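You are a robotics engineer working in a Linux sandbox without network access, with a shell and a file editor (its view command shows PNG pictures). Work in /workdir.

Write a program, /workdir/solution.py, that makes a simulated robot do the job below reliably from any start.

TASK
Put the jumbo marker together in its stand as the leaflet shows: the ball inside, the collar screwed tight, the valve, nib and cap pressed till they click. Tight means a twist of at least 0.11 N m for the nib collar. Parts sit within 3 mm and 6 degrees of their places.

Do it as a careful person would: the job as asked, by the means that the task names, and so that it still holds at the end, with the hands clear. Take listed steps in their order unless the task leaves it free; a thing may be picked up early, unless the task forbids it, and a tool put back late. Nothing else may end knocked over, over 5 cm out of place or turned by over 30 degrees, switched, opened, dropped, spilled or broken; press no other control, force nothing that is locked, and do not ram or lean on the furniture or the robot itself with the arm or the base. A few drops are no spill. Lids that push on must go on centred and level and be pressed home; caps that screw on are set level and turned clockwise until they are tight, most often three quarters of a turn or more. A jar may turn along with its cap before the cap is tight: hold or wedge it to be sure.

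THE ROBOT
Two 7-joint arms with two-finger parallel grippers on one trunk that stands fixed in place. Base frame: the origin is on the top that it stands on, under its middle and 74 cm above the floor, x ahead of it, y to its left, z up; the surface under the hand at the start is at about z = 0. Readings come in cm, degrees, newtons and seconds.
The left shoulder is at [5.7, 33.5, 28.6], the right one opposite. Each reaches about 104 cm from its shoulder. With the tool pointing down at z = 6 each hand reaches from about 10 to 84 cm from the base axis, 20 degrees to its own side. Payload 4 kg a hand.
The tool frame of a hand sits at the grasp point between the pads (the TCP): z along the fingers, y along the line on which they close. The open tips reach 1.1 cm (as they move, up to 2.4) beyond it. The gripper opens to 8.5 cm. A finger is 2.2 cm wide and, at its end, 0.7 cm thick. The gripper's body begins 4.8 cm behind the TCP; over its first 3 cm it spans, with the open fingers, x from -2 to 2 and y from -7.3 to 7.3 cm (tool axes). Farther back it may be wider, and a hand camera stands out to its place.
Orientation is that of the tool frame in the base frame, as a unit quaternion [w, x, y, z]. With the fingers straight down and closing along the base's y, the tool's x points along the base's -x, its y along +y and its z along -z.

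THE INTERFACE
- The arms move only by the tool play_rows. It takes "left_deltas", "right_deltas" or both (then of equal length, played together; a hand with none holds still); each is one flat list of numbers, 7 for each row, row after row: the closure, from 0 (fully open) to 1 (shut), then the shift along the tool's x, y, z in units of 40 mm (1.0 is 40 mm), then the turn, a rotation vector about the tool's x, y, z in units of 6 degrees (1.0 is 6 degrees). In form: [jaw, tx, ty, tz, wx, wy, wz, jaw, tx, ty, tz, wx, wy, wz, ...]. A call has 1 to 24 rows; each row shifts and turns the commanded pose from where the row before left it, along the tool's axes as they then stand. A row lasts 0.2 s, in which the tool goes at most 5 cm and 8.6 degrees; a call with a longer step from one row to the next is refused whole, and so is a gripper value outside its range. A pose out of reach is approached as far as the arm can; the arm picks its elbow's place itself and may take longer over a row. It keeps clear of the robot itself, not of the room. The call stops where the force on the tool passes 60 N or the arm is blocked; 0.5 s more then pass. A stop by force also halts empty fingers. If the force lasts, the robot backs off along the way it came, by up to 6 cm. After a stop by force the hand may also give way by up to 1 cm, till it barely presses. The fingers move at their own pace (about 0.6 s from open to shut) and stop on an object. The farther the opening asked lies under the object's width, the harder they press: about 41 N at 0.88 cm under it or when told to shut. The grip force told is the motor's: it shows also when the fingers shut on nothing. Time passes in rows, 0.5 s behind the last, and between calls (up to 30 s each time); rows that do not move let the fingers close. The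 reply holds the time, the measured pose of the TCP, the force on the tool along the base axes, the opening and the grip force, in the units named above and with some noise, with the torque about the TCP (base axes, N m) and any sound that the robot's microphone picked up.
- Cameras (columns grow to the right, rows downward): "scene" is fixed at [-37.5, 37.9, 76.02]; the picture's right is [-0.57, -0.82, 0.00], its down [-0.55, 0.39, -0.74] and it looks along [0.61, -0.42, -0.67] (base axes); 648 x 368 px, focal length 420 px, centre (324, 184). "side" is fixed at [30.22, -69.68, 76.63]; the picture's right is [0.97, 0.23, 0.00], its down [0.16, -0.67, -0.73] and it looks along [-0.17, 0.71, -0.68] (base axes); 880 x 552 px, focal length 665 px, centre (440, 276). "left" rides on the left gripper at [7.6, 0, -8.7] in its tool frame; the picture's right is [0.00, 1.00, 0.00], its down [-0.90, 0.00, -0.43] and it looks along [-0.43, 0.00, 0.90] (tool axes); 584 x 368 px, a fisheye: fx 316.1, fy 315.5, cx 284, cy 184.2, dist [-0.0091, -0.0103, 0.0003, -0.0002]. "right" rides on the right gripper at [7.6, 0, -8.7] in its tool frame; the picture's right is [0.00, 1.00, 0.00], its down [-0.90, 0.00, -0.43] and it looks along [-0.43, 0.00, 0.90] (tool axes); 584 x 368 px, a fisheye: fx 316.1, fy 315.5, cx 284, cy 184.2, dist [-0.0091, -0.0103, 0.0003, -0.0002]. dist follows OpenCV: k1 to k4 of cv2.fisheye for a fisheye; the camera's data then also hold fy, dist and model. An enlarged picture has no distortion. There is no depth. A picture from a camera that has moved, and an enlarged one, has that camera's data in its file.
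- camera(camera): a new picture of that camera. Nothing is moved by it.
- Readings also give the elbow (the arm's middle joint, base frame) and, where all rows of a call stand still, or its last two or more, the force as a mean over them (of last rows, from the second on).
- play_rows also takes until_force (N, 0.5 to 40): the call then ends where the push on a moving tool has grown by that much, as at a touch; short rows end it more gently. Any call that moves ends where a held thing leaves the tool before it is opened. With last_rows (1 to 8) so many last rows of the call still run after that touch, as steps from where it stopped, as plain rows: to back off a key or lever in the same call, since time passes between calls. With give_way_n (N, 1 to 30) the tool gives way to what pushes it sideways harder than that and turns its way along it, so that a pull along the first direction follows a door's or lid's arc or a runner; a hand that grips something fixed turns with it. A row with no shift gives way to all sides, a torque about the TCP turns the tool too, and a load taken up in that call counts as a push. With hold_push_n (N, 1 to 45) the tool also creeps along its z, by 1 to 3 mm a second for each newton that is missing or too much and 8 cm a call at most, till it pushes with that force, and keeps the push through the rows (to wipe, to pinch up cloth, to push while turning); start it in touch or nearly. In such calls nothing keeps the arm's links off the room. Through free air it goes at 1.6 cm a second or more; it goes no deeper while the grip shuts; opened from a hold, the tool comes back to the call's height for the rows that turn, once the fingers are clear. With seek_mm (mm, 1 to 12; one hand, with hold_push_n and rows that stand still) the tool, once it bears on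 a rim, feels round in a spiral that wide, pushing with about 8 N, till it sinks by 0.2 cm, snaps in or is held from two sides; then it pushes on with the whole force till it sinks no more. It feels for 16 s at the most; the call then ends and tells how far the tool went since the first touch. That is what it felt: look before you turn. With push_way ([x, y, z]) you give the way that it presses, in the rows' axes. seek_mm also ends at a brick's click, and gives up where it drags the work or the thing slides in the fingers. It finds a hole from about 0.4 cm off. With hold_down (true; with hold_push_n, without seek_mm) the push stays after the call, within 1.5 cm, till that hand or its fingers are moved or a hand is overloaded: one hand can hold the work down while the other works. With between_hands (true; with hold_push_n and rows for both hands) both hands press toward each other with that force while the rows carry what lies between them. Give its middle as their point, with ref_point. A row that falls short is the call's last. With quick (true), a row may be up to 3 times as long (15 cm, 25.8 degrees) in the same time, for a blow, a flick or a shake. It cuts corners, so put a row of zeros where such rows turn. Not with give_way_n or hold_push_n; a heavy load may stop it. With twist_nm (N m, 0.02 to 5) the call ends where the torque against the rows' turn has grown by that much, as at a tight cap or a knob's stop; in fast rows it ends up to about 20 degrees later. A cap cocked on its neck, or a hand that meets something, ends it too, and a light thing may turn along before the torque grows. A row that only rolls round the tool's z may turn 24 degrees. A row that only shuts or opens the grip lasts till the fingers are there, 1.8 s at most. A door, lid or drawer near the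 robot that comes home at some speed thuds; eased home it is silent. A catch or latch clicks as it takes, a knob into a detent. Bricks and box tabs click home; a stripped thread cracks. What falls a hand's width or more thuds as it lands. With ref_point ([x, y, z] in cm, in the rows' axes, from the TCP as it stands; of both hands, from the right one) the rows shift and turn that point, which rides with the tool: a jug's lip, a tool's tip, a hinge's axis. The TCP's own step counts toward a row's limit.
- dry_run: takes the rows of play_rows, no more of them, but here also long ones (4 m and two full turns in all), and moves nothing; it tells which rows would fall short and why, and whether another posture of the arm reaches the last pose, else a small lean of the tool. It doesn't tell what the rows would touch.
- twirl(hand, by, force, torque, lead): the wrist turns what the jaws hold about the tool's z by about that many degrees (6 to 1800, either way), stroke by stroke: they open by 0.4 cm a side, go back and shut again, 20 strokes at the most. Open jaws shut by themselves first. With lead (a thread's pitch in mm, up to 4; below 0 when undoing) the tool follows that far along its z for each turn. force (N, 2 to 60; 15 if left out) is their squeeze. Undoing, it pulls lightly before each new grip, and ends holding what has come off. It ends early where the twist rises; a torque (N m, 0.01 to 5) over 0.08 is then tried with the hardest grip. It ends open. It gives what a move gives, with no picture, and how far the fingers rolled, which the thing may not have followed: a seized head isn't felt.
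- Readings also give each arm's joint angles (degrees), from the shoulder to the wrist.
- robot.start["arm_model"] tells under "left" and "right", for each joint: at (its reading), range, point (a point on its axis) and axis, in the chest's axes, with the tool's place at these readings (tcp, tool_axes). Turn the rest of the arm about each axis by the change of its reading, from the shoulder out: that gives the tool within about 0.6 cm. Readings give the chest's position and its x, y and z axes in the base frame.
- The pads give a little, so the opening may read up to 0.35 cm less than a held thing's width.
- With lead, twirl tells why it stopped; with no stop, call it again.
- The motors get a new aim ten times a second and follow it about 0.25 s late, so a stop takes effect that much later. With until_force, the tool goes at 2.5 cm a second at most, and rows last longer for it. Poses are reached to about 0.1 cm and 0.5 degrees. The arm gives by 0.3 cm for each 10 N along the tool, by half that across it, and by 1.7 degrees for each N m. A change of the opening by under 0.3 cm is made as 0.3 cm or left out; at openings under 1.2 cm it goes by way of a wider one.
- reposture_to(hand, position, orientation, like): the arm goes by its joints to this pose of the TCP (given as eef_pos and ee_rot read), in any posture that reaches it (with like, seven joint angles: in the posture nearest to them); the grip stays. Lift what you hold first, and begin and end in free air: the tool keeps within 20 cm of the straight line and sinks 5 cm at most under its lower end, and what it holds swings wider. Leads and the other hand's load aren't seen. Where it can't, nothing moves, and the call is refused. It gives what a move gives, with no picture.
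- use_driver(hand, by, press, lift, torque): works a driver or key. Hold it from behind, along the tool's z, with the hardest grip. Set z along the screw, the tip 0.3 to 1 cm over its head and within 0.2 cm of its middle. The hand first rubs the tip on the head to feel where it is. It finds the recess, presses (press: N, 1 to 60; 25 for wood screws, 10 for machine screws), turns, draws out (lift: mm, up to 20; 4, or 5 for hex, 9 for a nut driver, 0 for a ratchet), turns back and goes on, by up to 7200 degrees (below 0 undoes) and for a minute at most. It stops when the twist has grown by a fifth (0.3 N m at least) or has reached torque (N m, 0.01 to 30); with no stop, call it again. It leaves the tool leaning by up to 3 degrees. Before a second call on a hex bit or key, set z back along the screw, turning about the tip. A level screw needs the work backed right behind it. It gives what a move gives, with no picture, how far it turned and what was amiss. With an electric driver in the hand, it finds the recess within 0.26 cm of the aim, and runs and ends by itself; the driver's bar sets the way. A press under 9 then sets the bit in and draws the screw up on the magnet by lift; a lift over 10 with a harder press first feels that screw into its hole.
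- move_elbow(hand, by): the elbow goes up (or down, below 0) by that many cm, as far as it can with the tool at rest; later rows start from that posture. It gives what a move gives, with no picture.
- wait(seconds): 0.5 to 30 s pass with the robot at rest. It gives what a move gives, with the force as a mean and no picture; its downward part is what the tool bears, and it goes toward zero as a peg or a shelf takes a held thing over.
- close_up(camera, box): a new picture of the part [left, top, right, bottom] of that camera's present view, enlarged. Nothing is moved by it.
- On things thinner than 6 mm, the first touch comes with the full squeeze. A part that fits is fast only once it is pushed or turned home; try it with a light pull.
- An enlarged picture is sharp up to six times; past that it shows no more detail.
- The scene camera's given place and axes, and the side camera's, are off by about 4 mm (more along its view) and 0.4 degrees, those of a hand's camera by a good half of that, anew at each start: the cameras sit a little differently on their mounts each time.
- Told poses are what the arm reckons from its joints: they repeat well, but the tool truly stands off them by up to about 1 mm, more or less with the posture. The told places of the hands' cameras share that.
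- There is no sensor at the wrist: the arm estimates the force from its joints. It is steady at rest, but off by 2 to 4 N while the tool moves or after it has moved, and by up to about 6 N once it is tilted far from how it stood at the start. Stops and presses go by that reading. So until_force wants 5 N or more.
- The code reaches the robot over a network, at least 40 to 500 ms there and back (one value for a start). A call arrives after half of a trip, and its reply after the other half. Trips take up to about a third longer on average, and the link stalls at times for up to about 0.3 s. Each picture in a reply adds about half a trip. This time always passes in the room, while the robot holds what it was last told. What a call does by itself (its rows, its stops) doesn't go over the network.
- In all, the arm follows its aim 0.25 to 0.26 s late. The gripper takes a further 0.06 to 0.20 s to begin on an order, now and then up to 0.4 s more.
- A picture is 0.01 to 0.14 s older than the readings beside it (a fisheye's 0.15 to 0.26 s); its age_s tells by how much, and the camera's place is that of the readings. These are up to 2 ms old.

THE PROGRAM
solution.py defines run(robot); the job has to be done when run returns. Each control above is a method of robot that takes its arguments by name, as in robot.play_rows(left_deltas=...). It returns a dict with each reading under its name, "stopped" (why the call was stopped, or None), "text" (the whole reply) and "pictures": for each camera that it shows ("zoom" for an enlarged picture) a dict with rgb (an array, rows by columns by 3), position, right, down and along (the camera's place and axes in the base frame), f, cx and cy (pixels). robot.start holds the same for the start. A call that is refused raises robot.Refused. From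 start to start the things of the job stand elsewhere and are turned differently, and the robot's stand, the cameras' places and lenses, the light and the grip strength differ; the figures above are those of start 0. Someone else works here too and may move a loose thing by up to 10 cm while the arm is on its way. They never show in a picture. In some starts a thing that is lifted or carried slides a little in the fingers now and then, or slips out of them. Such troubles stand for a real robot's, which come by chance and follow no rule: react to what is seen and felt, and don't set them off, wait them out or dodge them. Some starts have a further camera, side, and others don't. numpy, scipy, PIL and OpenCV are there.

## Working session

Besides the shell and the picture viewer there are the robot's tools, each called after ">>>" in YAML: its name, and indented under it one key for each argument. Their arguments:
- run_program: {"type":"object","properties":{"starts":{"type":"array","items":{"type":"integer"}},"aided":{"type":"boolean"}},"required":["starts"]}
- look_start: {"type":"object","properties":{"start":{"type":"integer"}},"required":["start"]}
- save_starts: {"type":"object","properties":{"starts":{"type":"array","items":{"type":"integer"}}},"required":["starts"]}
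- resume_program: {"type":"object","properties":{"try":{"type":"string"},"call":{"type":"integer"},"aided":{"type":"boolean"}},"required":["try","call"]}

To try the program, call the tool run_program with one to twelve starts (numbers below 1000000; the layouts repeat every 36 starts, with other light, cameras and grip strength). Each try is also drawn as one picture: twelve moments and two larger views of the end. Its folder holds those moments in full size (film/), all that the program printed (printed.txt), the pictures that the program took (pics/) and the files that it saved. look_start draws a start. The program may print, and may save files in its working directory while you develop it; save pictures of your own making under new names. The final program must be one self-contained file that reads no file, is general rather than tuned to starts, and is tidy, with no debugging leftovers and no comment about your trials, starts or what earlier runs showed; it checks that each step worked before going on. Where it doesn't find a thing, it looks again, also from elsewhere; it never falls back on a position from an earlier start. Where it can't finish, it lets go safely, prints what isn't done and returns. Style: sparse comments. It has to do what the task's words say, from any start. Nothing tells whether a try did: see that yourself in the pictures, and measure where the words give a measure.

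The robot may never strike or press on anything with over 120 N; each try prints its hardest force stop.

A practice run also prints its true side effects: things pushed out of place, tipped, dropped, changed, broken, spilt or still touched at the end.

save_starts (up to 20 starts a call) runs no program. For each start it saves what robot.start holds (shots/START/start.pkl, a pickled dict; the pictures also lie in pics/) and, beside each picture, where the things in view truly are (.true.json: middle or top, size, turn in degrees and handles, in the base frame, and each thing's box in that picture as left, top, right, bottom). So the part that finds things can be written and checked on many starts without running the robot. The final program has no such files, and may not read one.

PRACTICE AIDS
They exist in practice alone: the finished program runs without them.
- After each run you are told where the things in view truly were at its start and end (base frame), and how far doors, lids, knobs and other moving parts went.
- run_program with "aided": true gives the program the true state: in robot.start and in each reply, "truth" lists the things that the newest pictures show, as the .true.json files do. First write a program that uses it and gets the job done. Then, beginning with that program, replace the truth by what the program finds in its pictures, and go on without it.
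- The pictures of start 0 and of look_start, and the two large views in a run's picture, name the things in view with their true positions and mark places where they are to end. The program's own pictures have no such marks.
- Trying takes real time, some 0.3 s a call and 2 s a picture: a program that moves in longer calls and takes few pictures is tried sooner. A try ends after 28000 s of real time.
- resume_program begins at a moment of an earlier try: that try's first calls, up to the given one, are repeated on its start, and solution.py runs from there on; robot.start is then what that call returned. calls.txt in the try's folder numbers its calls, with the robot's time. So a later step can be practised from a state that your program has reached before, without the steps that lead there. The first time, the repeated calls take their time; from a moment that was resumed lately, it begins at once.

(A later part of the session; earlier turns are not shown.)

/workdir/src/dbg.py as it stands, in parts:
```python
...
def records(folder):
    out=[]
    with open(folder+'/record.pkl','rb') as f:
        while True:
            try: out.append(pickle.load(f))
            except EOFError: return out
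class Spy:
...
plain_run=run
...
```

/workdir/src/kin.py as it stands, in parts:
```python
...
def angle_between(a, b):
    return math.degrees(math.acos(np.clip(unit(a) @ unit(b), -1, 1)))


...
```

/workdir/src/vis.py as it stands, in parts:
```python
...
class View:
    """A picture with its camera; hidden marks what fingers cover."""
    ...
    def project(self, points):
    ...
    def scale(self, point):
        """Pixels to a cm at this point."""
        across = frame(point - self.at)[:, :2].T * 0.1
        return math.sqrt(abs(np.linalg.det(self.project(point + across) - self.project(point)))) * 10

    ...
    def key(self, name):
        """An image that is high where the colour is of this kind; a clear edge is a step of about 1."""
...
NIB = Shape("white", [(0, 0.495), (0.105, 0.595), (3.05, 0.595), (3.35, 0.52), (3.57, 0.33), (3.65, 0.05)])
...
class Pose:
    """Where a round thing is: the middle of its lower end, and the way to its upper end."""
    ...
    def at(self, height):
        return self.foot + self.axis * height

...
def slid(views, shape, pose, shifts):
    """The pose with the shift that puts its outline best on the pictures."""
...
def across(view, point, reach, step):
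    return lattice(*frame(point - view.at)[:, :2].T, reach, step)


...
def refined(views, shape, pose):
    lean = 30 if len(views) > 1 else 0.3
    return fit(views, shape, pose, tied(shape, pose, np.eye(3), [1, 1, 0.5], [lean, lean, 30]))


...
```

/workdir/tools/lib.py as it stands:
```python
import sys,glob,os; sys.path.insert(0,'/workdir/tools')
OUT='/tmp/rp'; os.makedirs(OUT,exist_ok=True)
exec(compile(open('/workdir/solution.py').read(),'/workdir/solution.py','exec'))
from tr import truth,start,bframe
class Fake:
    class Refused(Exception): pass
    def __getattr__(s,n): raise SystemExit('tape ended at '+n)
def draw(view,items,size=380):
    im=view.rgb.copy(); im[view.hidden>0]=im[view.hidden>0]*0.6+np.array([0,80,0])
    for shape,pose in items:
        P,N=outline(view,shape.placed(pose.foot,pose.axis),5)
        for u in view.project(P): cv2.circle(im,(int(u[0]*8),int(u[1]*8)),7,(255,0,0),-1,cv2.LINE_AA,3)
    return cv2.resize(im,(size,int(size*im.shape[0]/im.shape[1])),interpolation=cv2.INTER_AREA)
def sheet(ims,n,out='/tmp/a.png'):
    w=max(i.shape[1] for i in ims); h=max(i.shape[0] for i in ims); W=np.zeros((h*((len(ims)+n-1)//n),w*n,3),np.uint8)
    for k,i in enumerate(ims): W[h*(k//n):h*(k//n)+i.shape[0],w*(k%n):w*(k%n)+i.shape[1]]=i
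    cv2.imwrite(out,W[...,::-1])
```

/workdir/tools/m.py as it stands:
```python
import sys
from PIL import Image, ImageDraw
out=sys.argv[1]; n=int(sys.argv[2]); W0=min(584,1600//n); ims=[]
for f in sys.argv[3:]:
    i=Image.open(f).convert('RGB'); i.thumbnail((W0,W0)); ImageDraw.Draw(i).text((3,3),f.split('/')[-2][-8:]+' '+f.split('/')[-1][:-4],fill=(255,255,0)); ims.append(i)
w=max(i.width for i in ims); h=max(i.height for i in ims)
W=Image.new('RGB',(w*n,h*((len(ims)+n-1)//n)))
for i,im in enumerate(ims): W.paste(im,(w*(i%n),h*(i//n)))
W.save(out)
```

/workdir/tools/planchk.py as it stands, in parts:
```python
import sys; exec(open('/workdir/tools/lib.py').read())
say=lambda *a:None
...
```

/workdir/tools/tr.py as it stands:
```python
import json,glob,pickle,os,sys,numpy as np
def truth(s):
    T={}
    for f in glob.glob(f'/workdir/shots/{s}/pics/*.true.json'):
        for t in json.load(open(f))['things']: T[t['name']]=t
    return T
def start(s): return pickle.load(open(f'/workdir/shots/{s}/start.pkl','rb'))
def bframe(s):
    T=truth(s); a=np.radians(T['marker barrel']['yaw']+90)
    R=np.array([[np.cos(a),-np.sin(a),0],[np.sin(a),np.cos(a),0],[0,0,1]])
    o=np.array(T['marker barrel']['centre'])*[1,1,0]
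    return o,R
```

>>> run_program:
  starts: [146,147,148]
  aided: true

```text
start 146: the program ran to its end; ended at 663 s after 296 calls; force stops 0; side effects: none; picture: runs/025_start146/film.png
truly, at the start (base frame, cm): mixing ball middle [28.0, 13.7, 2.9], turned -98.0 degrees; pump valve middle [19.3, -7.7, 2.1], turned -150.0 degrees; nib collar middle [13.6, -17.3, 2.5], turned -109.0 degrees; felt nib middle [24.8, -3.6, 1.8], turned -178.0 degrees; jumbo cap middle [20.8, -12.7, 2.6], turned 63.0 degrees; jumbo marker leaflet middle [50.2, -2.4, 13.3], turned -107.0 degrees; gift box middle [42.1, -67.6, 36.6], turned -98.0 degrees
truly, at the end (base frame, cm): mixing ball middle [18.6, 0.1, 2.8], turned -86.0 degrees; pump valve middle [18.6, 0.0, 12.5], turned 66.0 degrees; nib collar middle [18.6, 0.0, 13.8], turned 21.0 degrees; felt nib middle [18.6, 0.0, 16.1], turned 47.0 degrees; jumbo cap middle [18.6, 0.0, 16.0], turned 19.0 degrees; gift box middle [42.1, -67.6, 36.6], turned -98.0 degrees; parts block middle [22.9, 14.4, 1.8], turned -98.0 degrees; daisy mug middle [39.7, -66.7, 3.7], turned -103.0 degrees
truly, parts that move: window sash turns from 0 (shut) to 80 (open) degrees: 0 at the start, 0 to 0 on the way, 0 at the end
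The marker is put together.

start 147: the program ran to its end; ended at 651 s after 285 calls; force stops 0; side effects: none; picture: runs/025_start147/film.png
truly, at the start (base frame, cm): mixing ball middle [21.2, 16.7, 2.9], turned -85.0 degrees; pump valve middle [22.8, -9.2, 2.1], turned -24.0 degrees; nib collar middle [15.8, -6.8, 2.5], turned 158.0 degrees; felt nib middle [22.5, -5.2, 1.8], turned 146.0 degrees; jumbo cap middle [28.4, -21.3, 2.6], turned 152.0 degrees; jumbo marker leaflet middle [48.6, 9.2, 13.3], turned -85.0 degrees; gift box middle [53.4, -59.2, 36.6], turned -85.0 degrees; window handle middle [64.7, 14.3, 68.7], turned to 0.0 degrees (shut 0.0, open 90.0); marker barrel middle [15.4, 1.1, 7.4], turned -85.0 degrees
truly, at the end (base frame, cm): mixing ball middle [15.1, 1.1, 2.8], turned -94.0 degrees; pump valve middle [15.3, 1.1, 12.5], turned -56.0 degrees; nib collar middle [15.3, 1.1, 13.8], turned -120.0 degrees; felt nib middle [15.3, 1.1, 16.1], turned -61.0 degrees; jumbo cap middle [15.3, 1.1, 16.0], turned 62.0 degrees; gift box middle [53.4, -59.2, 36.6], turned -85.0 degrees; parts block middle [16.1, 16.3, 1.8], turned -85.0 degrees; daisy mug middle [51.0, -58.8, 3.7], turned -90.0 degrees
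truly, parts that move: window handle turns from 0 (shut) to 90 (open) degrees: 0 at the start, 0 to 0 on the way, 0 at the end; window sash turns from 0 (shut) to 80 (open) degrees: 0 at the start, 0 to 0 on the way, 0 at the end
The marker is put together.

start 148: the program ran to its end; ended at 569 s after 266 calls; force stops 0; side effects: none; picture: runs/025_start148/film.png
truly, at the start (base frame, cm): mixing ball middle [29.2, 22.0, 2.9], turned -94.0 degrees; pump valve middle [14.5, -2.7, 2.1], turned -6.0 degrees; nib collar middle [22.2, 14.9, 2.5], turned -71.0 degrees; felt nib middle [18.9, -2.2, 1.8], turned 132.0 degrees; jumbo cap middle [23.5, -13.6, 2.6], turned -49.0 degrees; jumbo marker leaflet middle [52.1, -4.8, 13.3], turned -89.0 degrees; parts block middle [24.0, 22.3, 1.8], turned -94.0 degrees; marker barrel middle [21.0, 7.5, 7.4], turned -94.0 degrees; marker stand middle [21.0, 7.5, 3.2], turned -94.0 degrees; marker parts board middle [25.0, 7.2, 0.6], turned -94.0 degrees
truly, at the end (base frame, cm): mixing ball middle [21.2, 7.4, 2.8], turned -63.0 degrees; pump valve middle [21.1, 7.5, 12.5], turned 64.0 degrees; nib collar middle [21.1, 7.5, 13.8], turned -39.0 degrees; felt nib middle [21.1, 7.5, 16.1], turned 60.0 degrees; jumbo cap middle [21.1, 7.5, 16.0], turned 33.0 degrees; gift box middle [49.6, -57.9, 36.6], turned -94.0 degrees
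The marker is put together.
```

```bash
cd /workdir; cp solution.py old/sol_025.py; grep -v -E '^  #|^travel|^survey' runs/025_start146/log.txt | cut -c1-200; tail -1 runs/025_start147/log.txt
```

```text
marker [18.64  0.04  6.5 ] 0.61 [18.73 -0.03  6.44] 0.72 ('barrel', [18.8, -0.2, 7.4], 'tilt', 0)
ball [27.96 13.88  3.08] 0.45 ('ball', [28.0, 13.7, 2.9], 'tilt', 0)
options ball [('left', [1.7, 1.7]), ('right', [1.4, 1.5])]
grip ball right [27.96 13.88  4.96] axis in tool [ 0.  0. -1.] z [-0. -0. -1.] way [0. 0. 1.] 2.6 0.0
ball [28.14 13.67  3.08] 0.48 ('ball', [28.0, 13.7, 2.9], 'tilt', 0)
glance [ 0.11 -0.1   0.  ] 0.01 0.73
ball in hand [ 0.22 -0.    2.04] 0.54 [-0.02 -0.01  2.04] ('ball', [18.7, -0.1, 17.4], 'tilt', 1)
drop [18.86 -0.12 13.01] ('ball', [18.9, -0.4, 13.7], 'tilt', 1) ('barrel', [18.8, -0.2, 7.4], 'tilt', 0)
dropped heard: thud ('ball', [18.9, -0.4, 2.8], 'tilt', 1)
inspect valve [19.34 -7.73  2.15] [ 0.91 -0.4   0.12] 0.95 0.98 ('valve', [19.3, -7.7, 2.1], 'tilt', 83)
options valve [('left', [6.4, 6.4]), ('right', [6.7, 6.8])]
grip valve left [21.44 -8.24  4.14] axis in tool [ 0.98  0.   -0.17] z [-0.13 -0.16 -0.98] way [0. 0. 1.] 2.09 2.97
glance [0.   0.01 0.  ] 0.16 0.96
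  crown [-0.09 -0.05  0.  ] 0.82
  crown [ 0.01 -0.02 -0.01] 0.78
sight [ 0.03 -0.09 -0.13] 0.24 0.94 centre [18.77 -0.2   0.  ] ('barrel', [18.8, -0.2, 7.4], 'tilt', 0) ('valve', [18.9, -0.2, 16.4], 'tilt', 1)
  crown [-0.    0.04  0.02] 0.71
lined up [-0.02 -0.01 -0.04] 0.27 0.96
lowered valve 10.91 10.93 ('valve', [18.7, -0.2, 12.6], 'tilt', 0)
witness [-0.05  0.08 -0.  ] 1.13 0.52
pressed valve 23.2 14.14 14.2 heard: snap ('valve', [18.9, -0.1, 12.5], 'tilt', 0)
inspect collar [ 13.5  -17.35   2.52] [-0.94 -0.3  -0.15] 0.88 0.78 ('collar', [13.6, -17.3, 2.5], 'tilt', 99)
options collar [('left', [3.5, 4.2]), ('right', [8.8, 10.0])]
grip collar left [ 12.16 -17.35   4.24] axis in tool [ 1. -0. -0.] z [ 0.21 -0.15 -0.97] way [0. 0. 1.] 3.56 1.3
glance [0.08 0.2  0.  ] 0.64 0.96
#122 reposture_to REFUSED it found no way there; nothing moved
#124 reposture_to REFUSED it found no way there; nothing moved
  crown [0.1  0.1  0.01] 0.96
  crown [0.01 0.07 0.03] 0.93
sight [ 0.02 -0.01 -0.1 ] 0.54 0.83 centre [18.84 -0.1   0.  ] ('barrel', [18.8, -0.1, 7.4], 'tilt', 0) ('collar', [18.8, -0.3, 17.9], 'tilt', 1)
  crown [-0.01 -0.02 -0.01] 0.94
lined up [-0.03 -0.05 -0.07] 0.68 0.8
lowered collar 12.72 12.7 ('collar', [18.8, -0.1, 14.7], 'tilt', 1)
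witness [-0.08 -0.   -0.11] 0.4 0.6
screw plans [(np.float64(7.519222761550402), 'left'), (np.float64(4.443350404964853), 'right')]
barrel [-0.23  0.13  0.  ] 0.33
collar below [18.61  0.   12.68] 0.82 [18.62  0.03  0.  ] ('collar', [18.6, 0.0, 14.7], 'tilt', 1)
collar below [18.58  0.02 11.82] 0.92 [18.61  0.    0.  ] ('collar', [18.6, 0.0, 13.9], 'tilt', 0)
twirled 1059.0 the twist at the wrist rose to the torque asked for [18.61  0.   12.68] [18.58  0.02 11.82] ('collar', [18.6, 0.0, 13.9], 'tilt', 0)
inspect nib [24.73 -3.56  1.8 ] [ 0.04 -1.   -0.  ] 0.96 0.86 ('nib', [24.8, -3.5, 1.8], 'tilt', 90)
options nib [('left', [3.2, 3.5]), ('right', [4.3, 4.8])]
grip nib left [24.77 -4.54  3.74] axis in tool [ 1.  0. -0.] z [ 0.  0. -1.] way [0. 0. 1.] 2.59 1.24
glance [-0.07  0.02  0.  ] 0.16 0.93
  crown [0.01 0.03 0.01] 0.97
  crown [-0.05  0.01 -0.04] 0.85
sight [ 0.06 -0.06 -0.1 ] 5.97 0.45 centre [18.58  0.03  0.  ] ('barrel', [18.6, 0.0, 7.4], 'tilt', 0) ('nib', [18.6, -0.1, 19.3], 'tilt', 0)
  crown [-0.01 -0.06  0.06] 0.92
sight [-0.31 -0.34  0.08] 11.66 0.25 centre [18.55 -0.02  0.  ] ('barrel', [18.6, 0.0, 7.4], 'tilt', 0) ('nib', [18.6, -0.1, 19.3], 'tilt', 0)
#206 reposture_to REFUSED it found no way there; nothing moved
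#207 reposture_to REFUSED it found no way there; nothing moved
#210 reposture_to REFUSED it found no way there; nothing moved
  crown [-0.02  0.04  0.02] 0.84
sight [-0.19 -0.54  0.01] 22.13 0.28 centre [18.54 -0.    0.  ] ('barrel', [18.6, 0.0, 7.4], 'tilt', 0) ('nib', [18.6, -0.1, 19.3], 'tilt', 0)
sight [ 0.08 -0.01 -0.26] 2.64 0.46 centre [18.52  0.    0.  ] ('barrel', [18.6, 0.0, 7.4], 'tilt', 0) ('nib', [18.6, -0.1, 19.3], 'tilt', 0)
sight [ 0.05 -0.07 -0.06] 0.49 0.58 centre [18.56  0.07  0.  ] ('barrel', [18.6, 0.0, 7.4], 'tilt', 0) ('nib', [18.6, -0.1, 19.3], 'tilt', 0)
  crown [-0.   -0.03 -0.02] 0.82
lined up [ 0.01 -0.04 -0.04] 1.0 0.54
lowered nib 14.42 14.38 ('nib', [18.5, 0.1, 16.1], 'tilt', 0)
witness [-0.01 -0.09 -0.09] 0.3 0.84
pressed nib 13.8 17.82 17.9 heard: snap ('nib', [18.6, -0.1, 16.0], 'tilt', 1)
inspect cap [ 20.78 -12.66   2.61] [ 0.89 -0.46  0.  ] 0.98 0.73 ('cap', [20.8, -12.7, 2.6], 'tilt', 90)
options cap [('left', [2.7, 2.8]), ('right', [3.3, 3.4])]
grip cap left [ 21.66 -13.11   4.1 ] axis in tool [ 0.94  0.   -0.34] z [-0.3   0.16 -0.94] way [0. 0. 1.] 4.2 0.61
glance [ 0.04 -0.01 -0.  ] 0.33 0.96
  crown [-0.06 -0.06 -0.01] 0.89
  crown [-0.04 -0.04 -0.05] 0.77
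sight [ 0.02 -0.06 -0.11] 0.16 0.76 centre [18.5  0.   0. ] ('barrel', [18.6, 0.0, 7.4], 'tilt', 0) ('cap', [18.6, 0.0, 22.0], 'tilt', 0)
  crown [-0.   -0.03 -0.02] 0.78
lined up [0.01 0.03 0.04] 0.07 0.66
lowered cap 13.81 13.66 ('cap', [18.7, 0.0, 16.3], 'tilt', 1)
witness [-0.09 -0.14 -0.14] 0.87 0.88
pressed cap 28.2 18.33 18.42 heard: snap ('cap', [18.6, 0.0, 15.9], 'tilt', 0)
calls 296 real 1269 cpu 31
calls 285 real 1196 cpu 32
```

View /workdir/runs/025_start146/film.png

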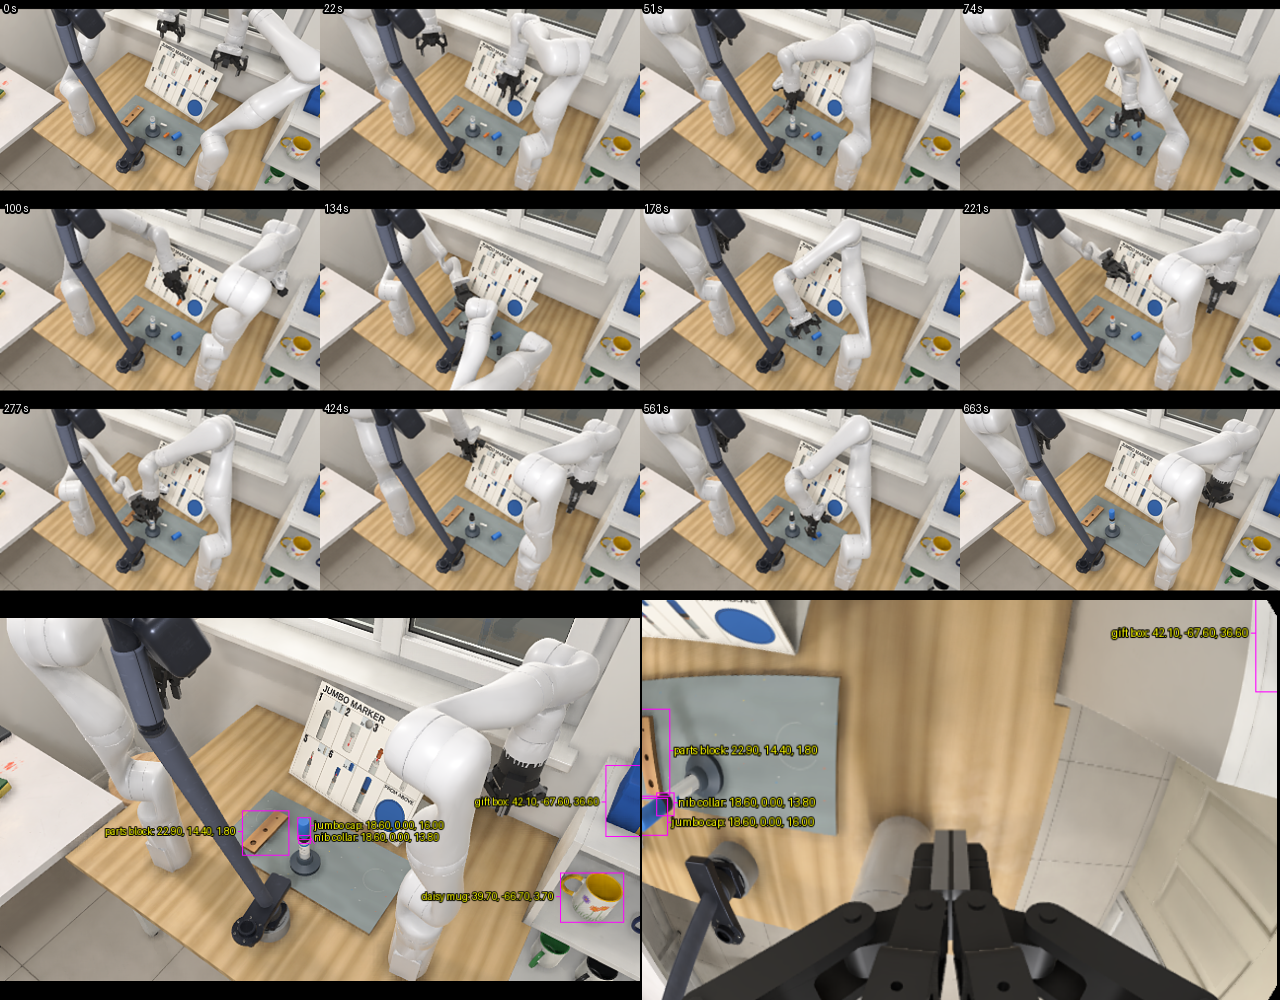

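```bash
cd /workdir/runs; ls 025_start146 | grep jpg | tr '\n' ' ' | sed 's/.jpg//g'; cd ..; python3 tools/m.py /tmp/a.png 5 runs/025_start146/*_ball.jpg runs/025_start146/*inhand* runs/025_start146/*inside* runs/025_start147/*inside* runs/025_start148/*inside* runs/025_start14[678]/*hold* runs/025_start146/*_{19,20,21}?_sight*
```

```text
v001_007_survey v002_007_survey v003_009_marker v004_009_marker v005_011_ball v006_011_ball v007_012_s_valve v008_014_s_collar v009_014_s_collar v010_016_s_nib v011_016_s_nib v012_018_s_cap v013_018_s_cap v014_024_ball v015_030_glance v016_031_inhand v017_040_inside v018_051_i_valve v019_051_i_valve v020_058_glance v021_070_crown v022_074_crown v023_074_sight v024_074_sight v025_078_crown v026_078_lined v027_083_witness v028_106_i_collar v029_106_i_collar v030_113_glance v031_130_crown v032_134_crown v033_134_sight v034_134_sight v035_136_crown v036_136_lined v037_141_witness v038_145_hold v039_152_below v040_152_below v041_161_below v042_161_below v043_173_i_nib v044_173_i_nib v045_181_glance v046_193_crown v047_197_crown v048_197_sight v049_197_sight v050_203_crown v051_203_sight v052_203_sight v053_219_crown v054_219_sight v055_219_sight v056_219_sight v057_219_sight v058_219_sight v059_219_sight v060_221_crown v061_221_lined v062_226_witness v063_250_i_cap v064_250_i_cap v065_257_glance v066_266_crown v067_269_crown v068_269_sight v069_269_sight v070_271_crown v071_271_lined v072_277_witness 
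```

View /tmp/a.png

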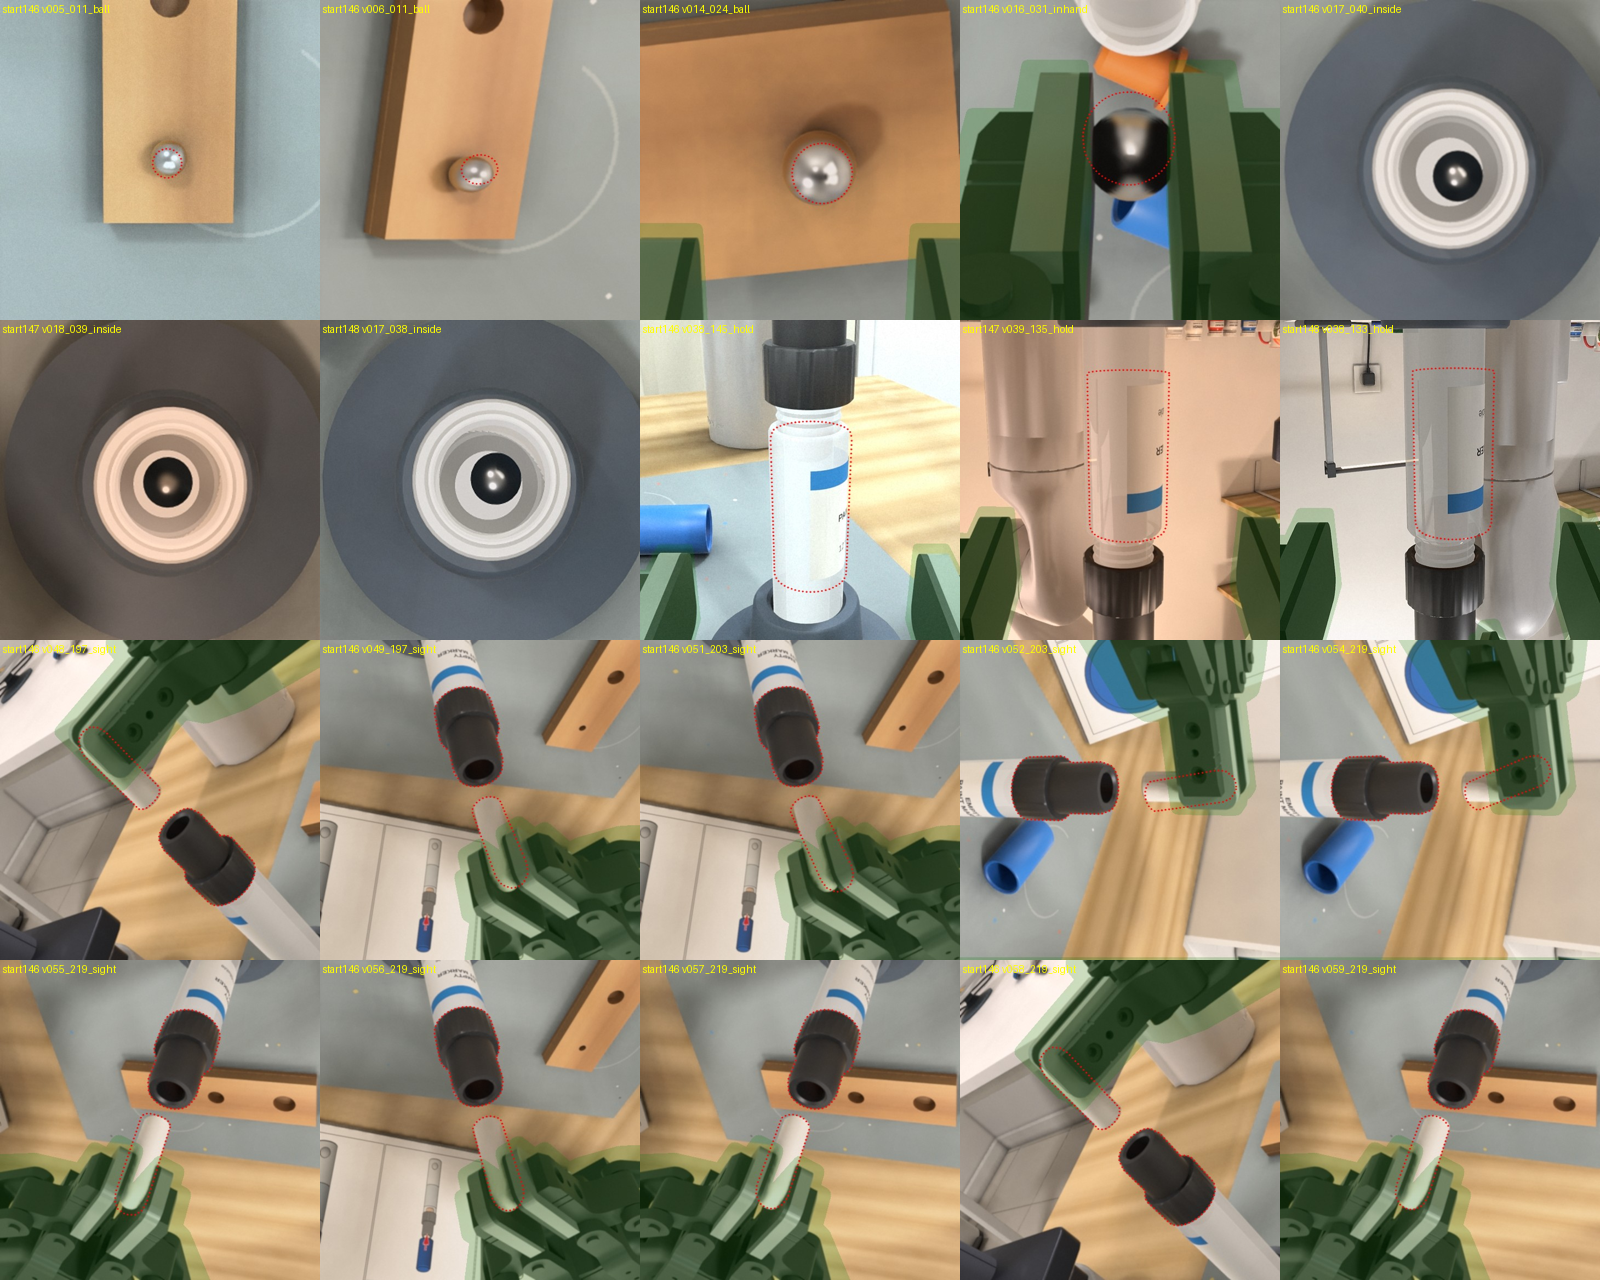

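```bash
cd /workdir; cat > /tmp/t1.py <<'E'
exec(open('/workdir/tools/lib.py').read())
import __main__
calls=[]
orig=likeliest
def likeliest(views,shape,guesses,reach):
    if shape is NIB and len(guesses)<20: calls.append((views,guesses))
    return orig(views,shape,guesses,reach)
say=lambda *a:None; snap=lambda *a:None
tape=records('/workdir/runs/025_start146')[:222]
try: plain_run(Spy(Fake(),tape,False))
except SystemExit as e: print(e)
pickle.dump([([(v.__dict__) for v in vs],[(g.foot,g.axis) for g in gs]) for vs,gs in calls],open('/tmp/nib.pkl','wb'))
E
python3 /tmp/t1.py; cat > /tmp/t2.py <<'E'
exec(open('/workdir/tools/lib.py').read())
def mk(d):
    v=View.__new__(View); v.__dict__=d; v.keys={}; return v
calls=[([mk(d) for d in vs],[Pose(*g) for g in gs]) for vs,gs in pickle.load(open('/tmp/nib.pkl','rb'))]
ims=[]
for views,gs in calls[:3]:
    g=gs[5]; p=refined(views,NIB,g); print('direct',p.foot-g.foot,angle_between(p.axis,g.axis),p.score)
    for v in views:
        u=v.project(g.at(1)).astype(int); w=int(2.2*v.scale(g.foot))
        k=v.key('white'); im=draw(v,[(NIB,p)],v.size[0])[max(u[1]-w,0):u[1]+w,max(u[0]-w,0):u[0]+w]; kk=k[max(u[1]-w,0):u[1]+w,max(u[0]-w,0):u[0]+w]
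        ims+=[cv2.resize(im,(260,260)),cv2.resize(np.uint8(np.clip((kk-np.median(kk))*60+128,0,255))[...,None].repeat(3,2),(260,260))]
    print([ (round(slid([views[0]],NIB,g,across(views[0],g.foot,1.2,.2)).score,2),round(slid([views[1]],NIB,g,across(views[1],g.foot,1.2,.2)).score,2)) for g in gs])
sheet(ims,4)
E
python3 /tmp/t2.py | sed 's/np.float..//g'
```

```text
tape ended at play_rows
direct [ 0.04 -0.04 -0.1 ] 4.026044531665562 0.47598961713173266
[((0.17), (0.46)), ((0.19), (0.52)), ((0.18), (0.58)), ((0.24), (0.61)), ((0.32), (0.64)), ((0.37), (0.59)), ((0.48), (0.55)), ((0.37), (0.62)), ((0.32), (0.49)), ((0.29), (0.52)), ((0.27), (0.44))]
direct [-0.02 -0.08 -0.09] 0.29874678135794 0.3529761904761905
[((0.5), (0.19)), ((0.52), (0.23)), ((0.61), (0.3)), ((0.62), (0.32)), ((0.6), (0.38)), ((0.62), (0.37)), ((0.66), (0.4)), ((0.58), (0.37)), ((0.49), (0.38)), ((0.55), (0.38)), ((0.47), (0.31))]
direct [ 0.03 -0.14 -0.12] 0.43766785018705007 0.5828051643192489
[((0.18), (0.47)), ((0.22), (0.52)), ((0.31), (0.61)), ((0.33), (0.57)), ((0.38), (0.58)), ((0.37), (0.6)), ((0.4), (0.5)), ((0.37), (0.56)), ((0.37), (0.53)), ((0.37), (0.49)), ((0.3), (0.5))]
```

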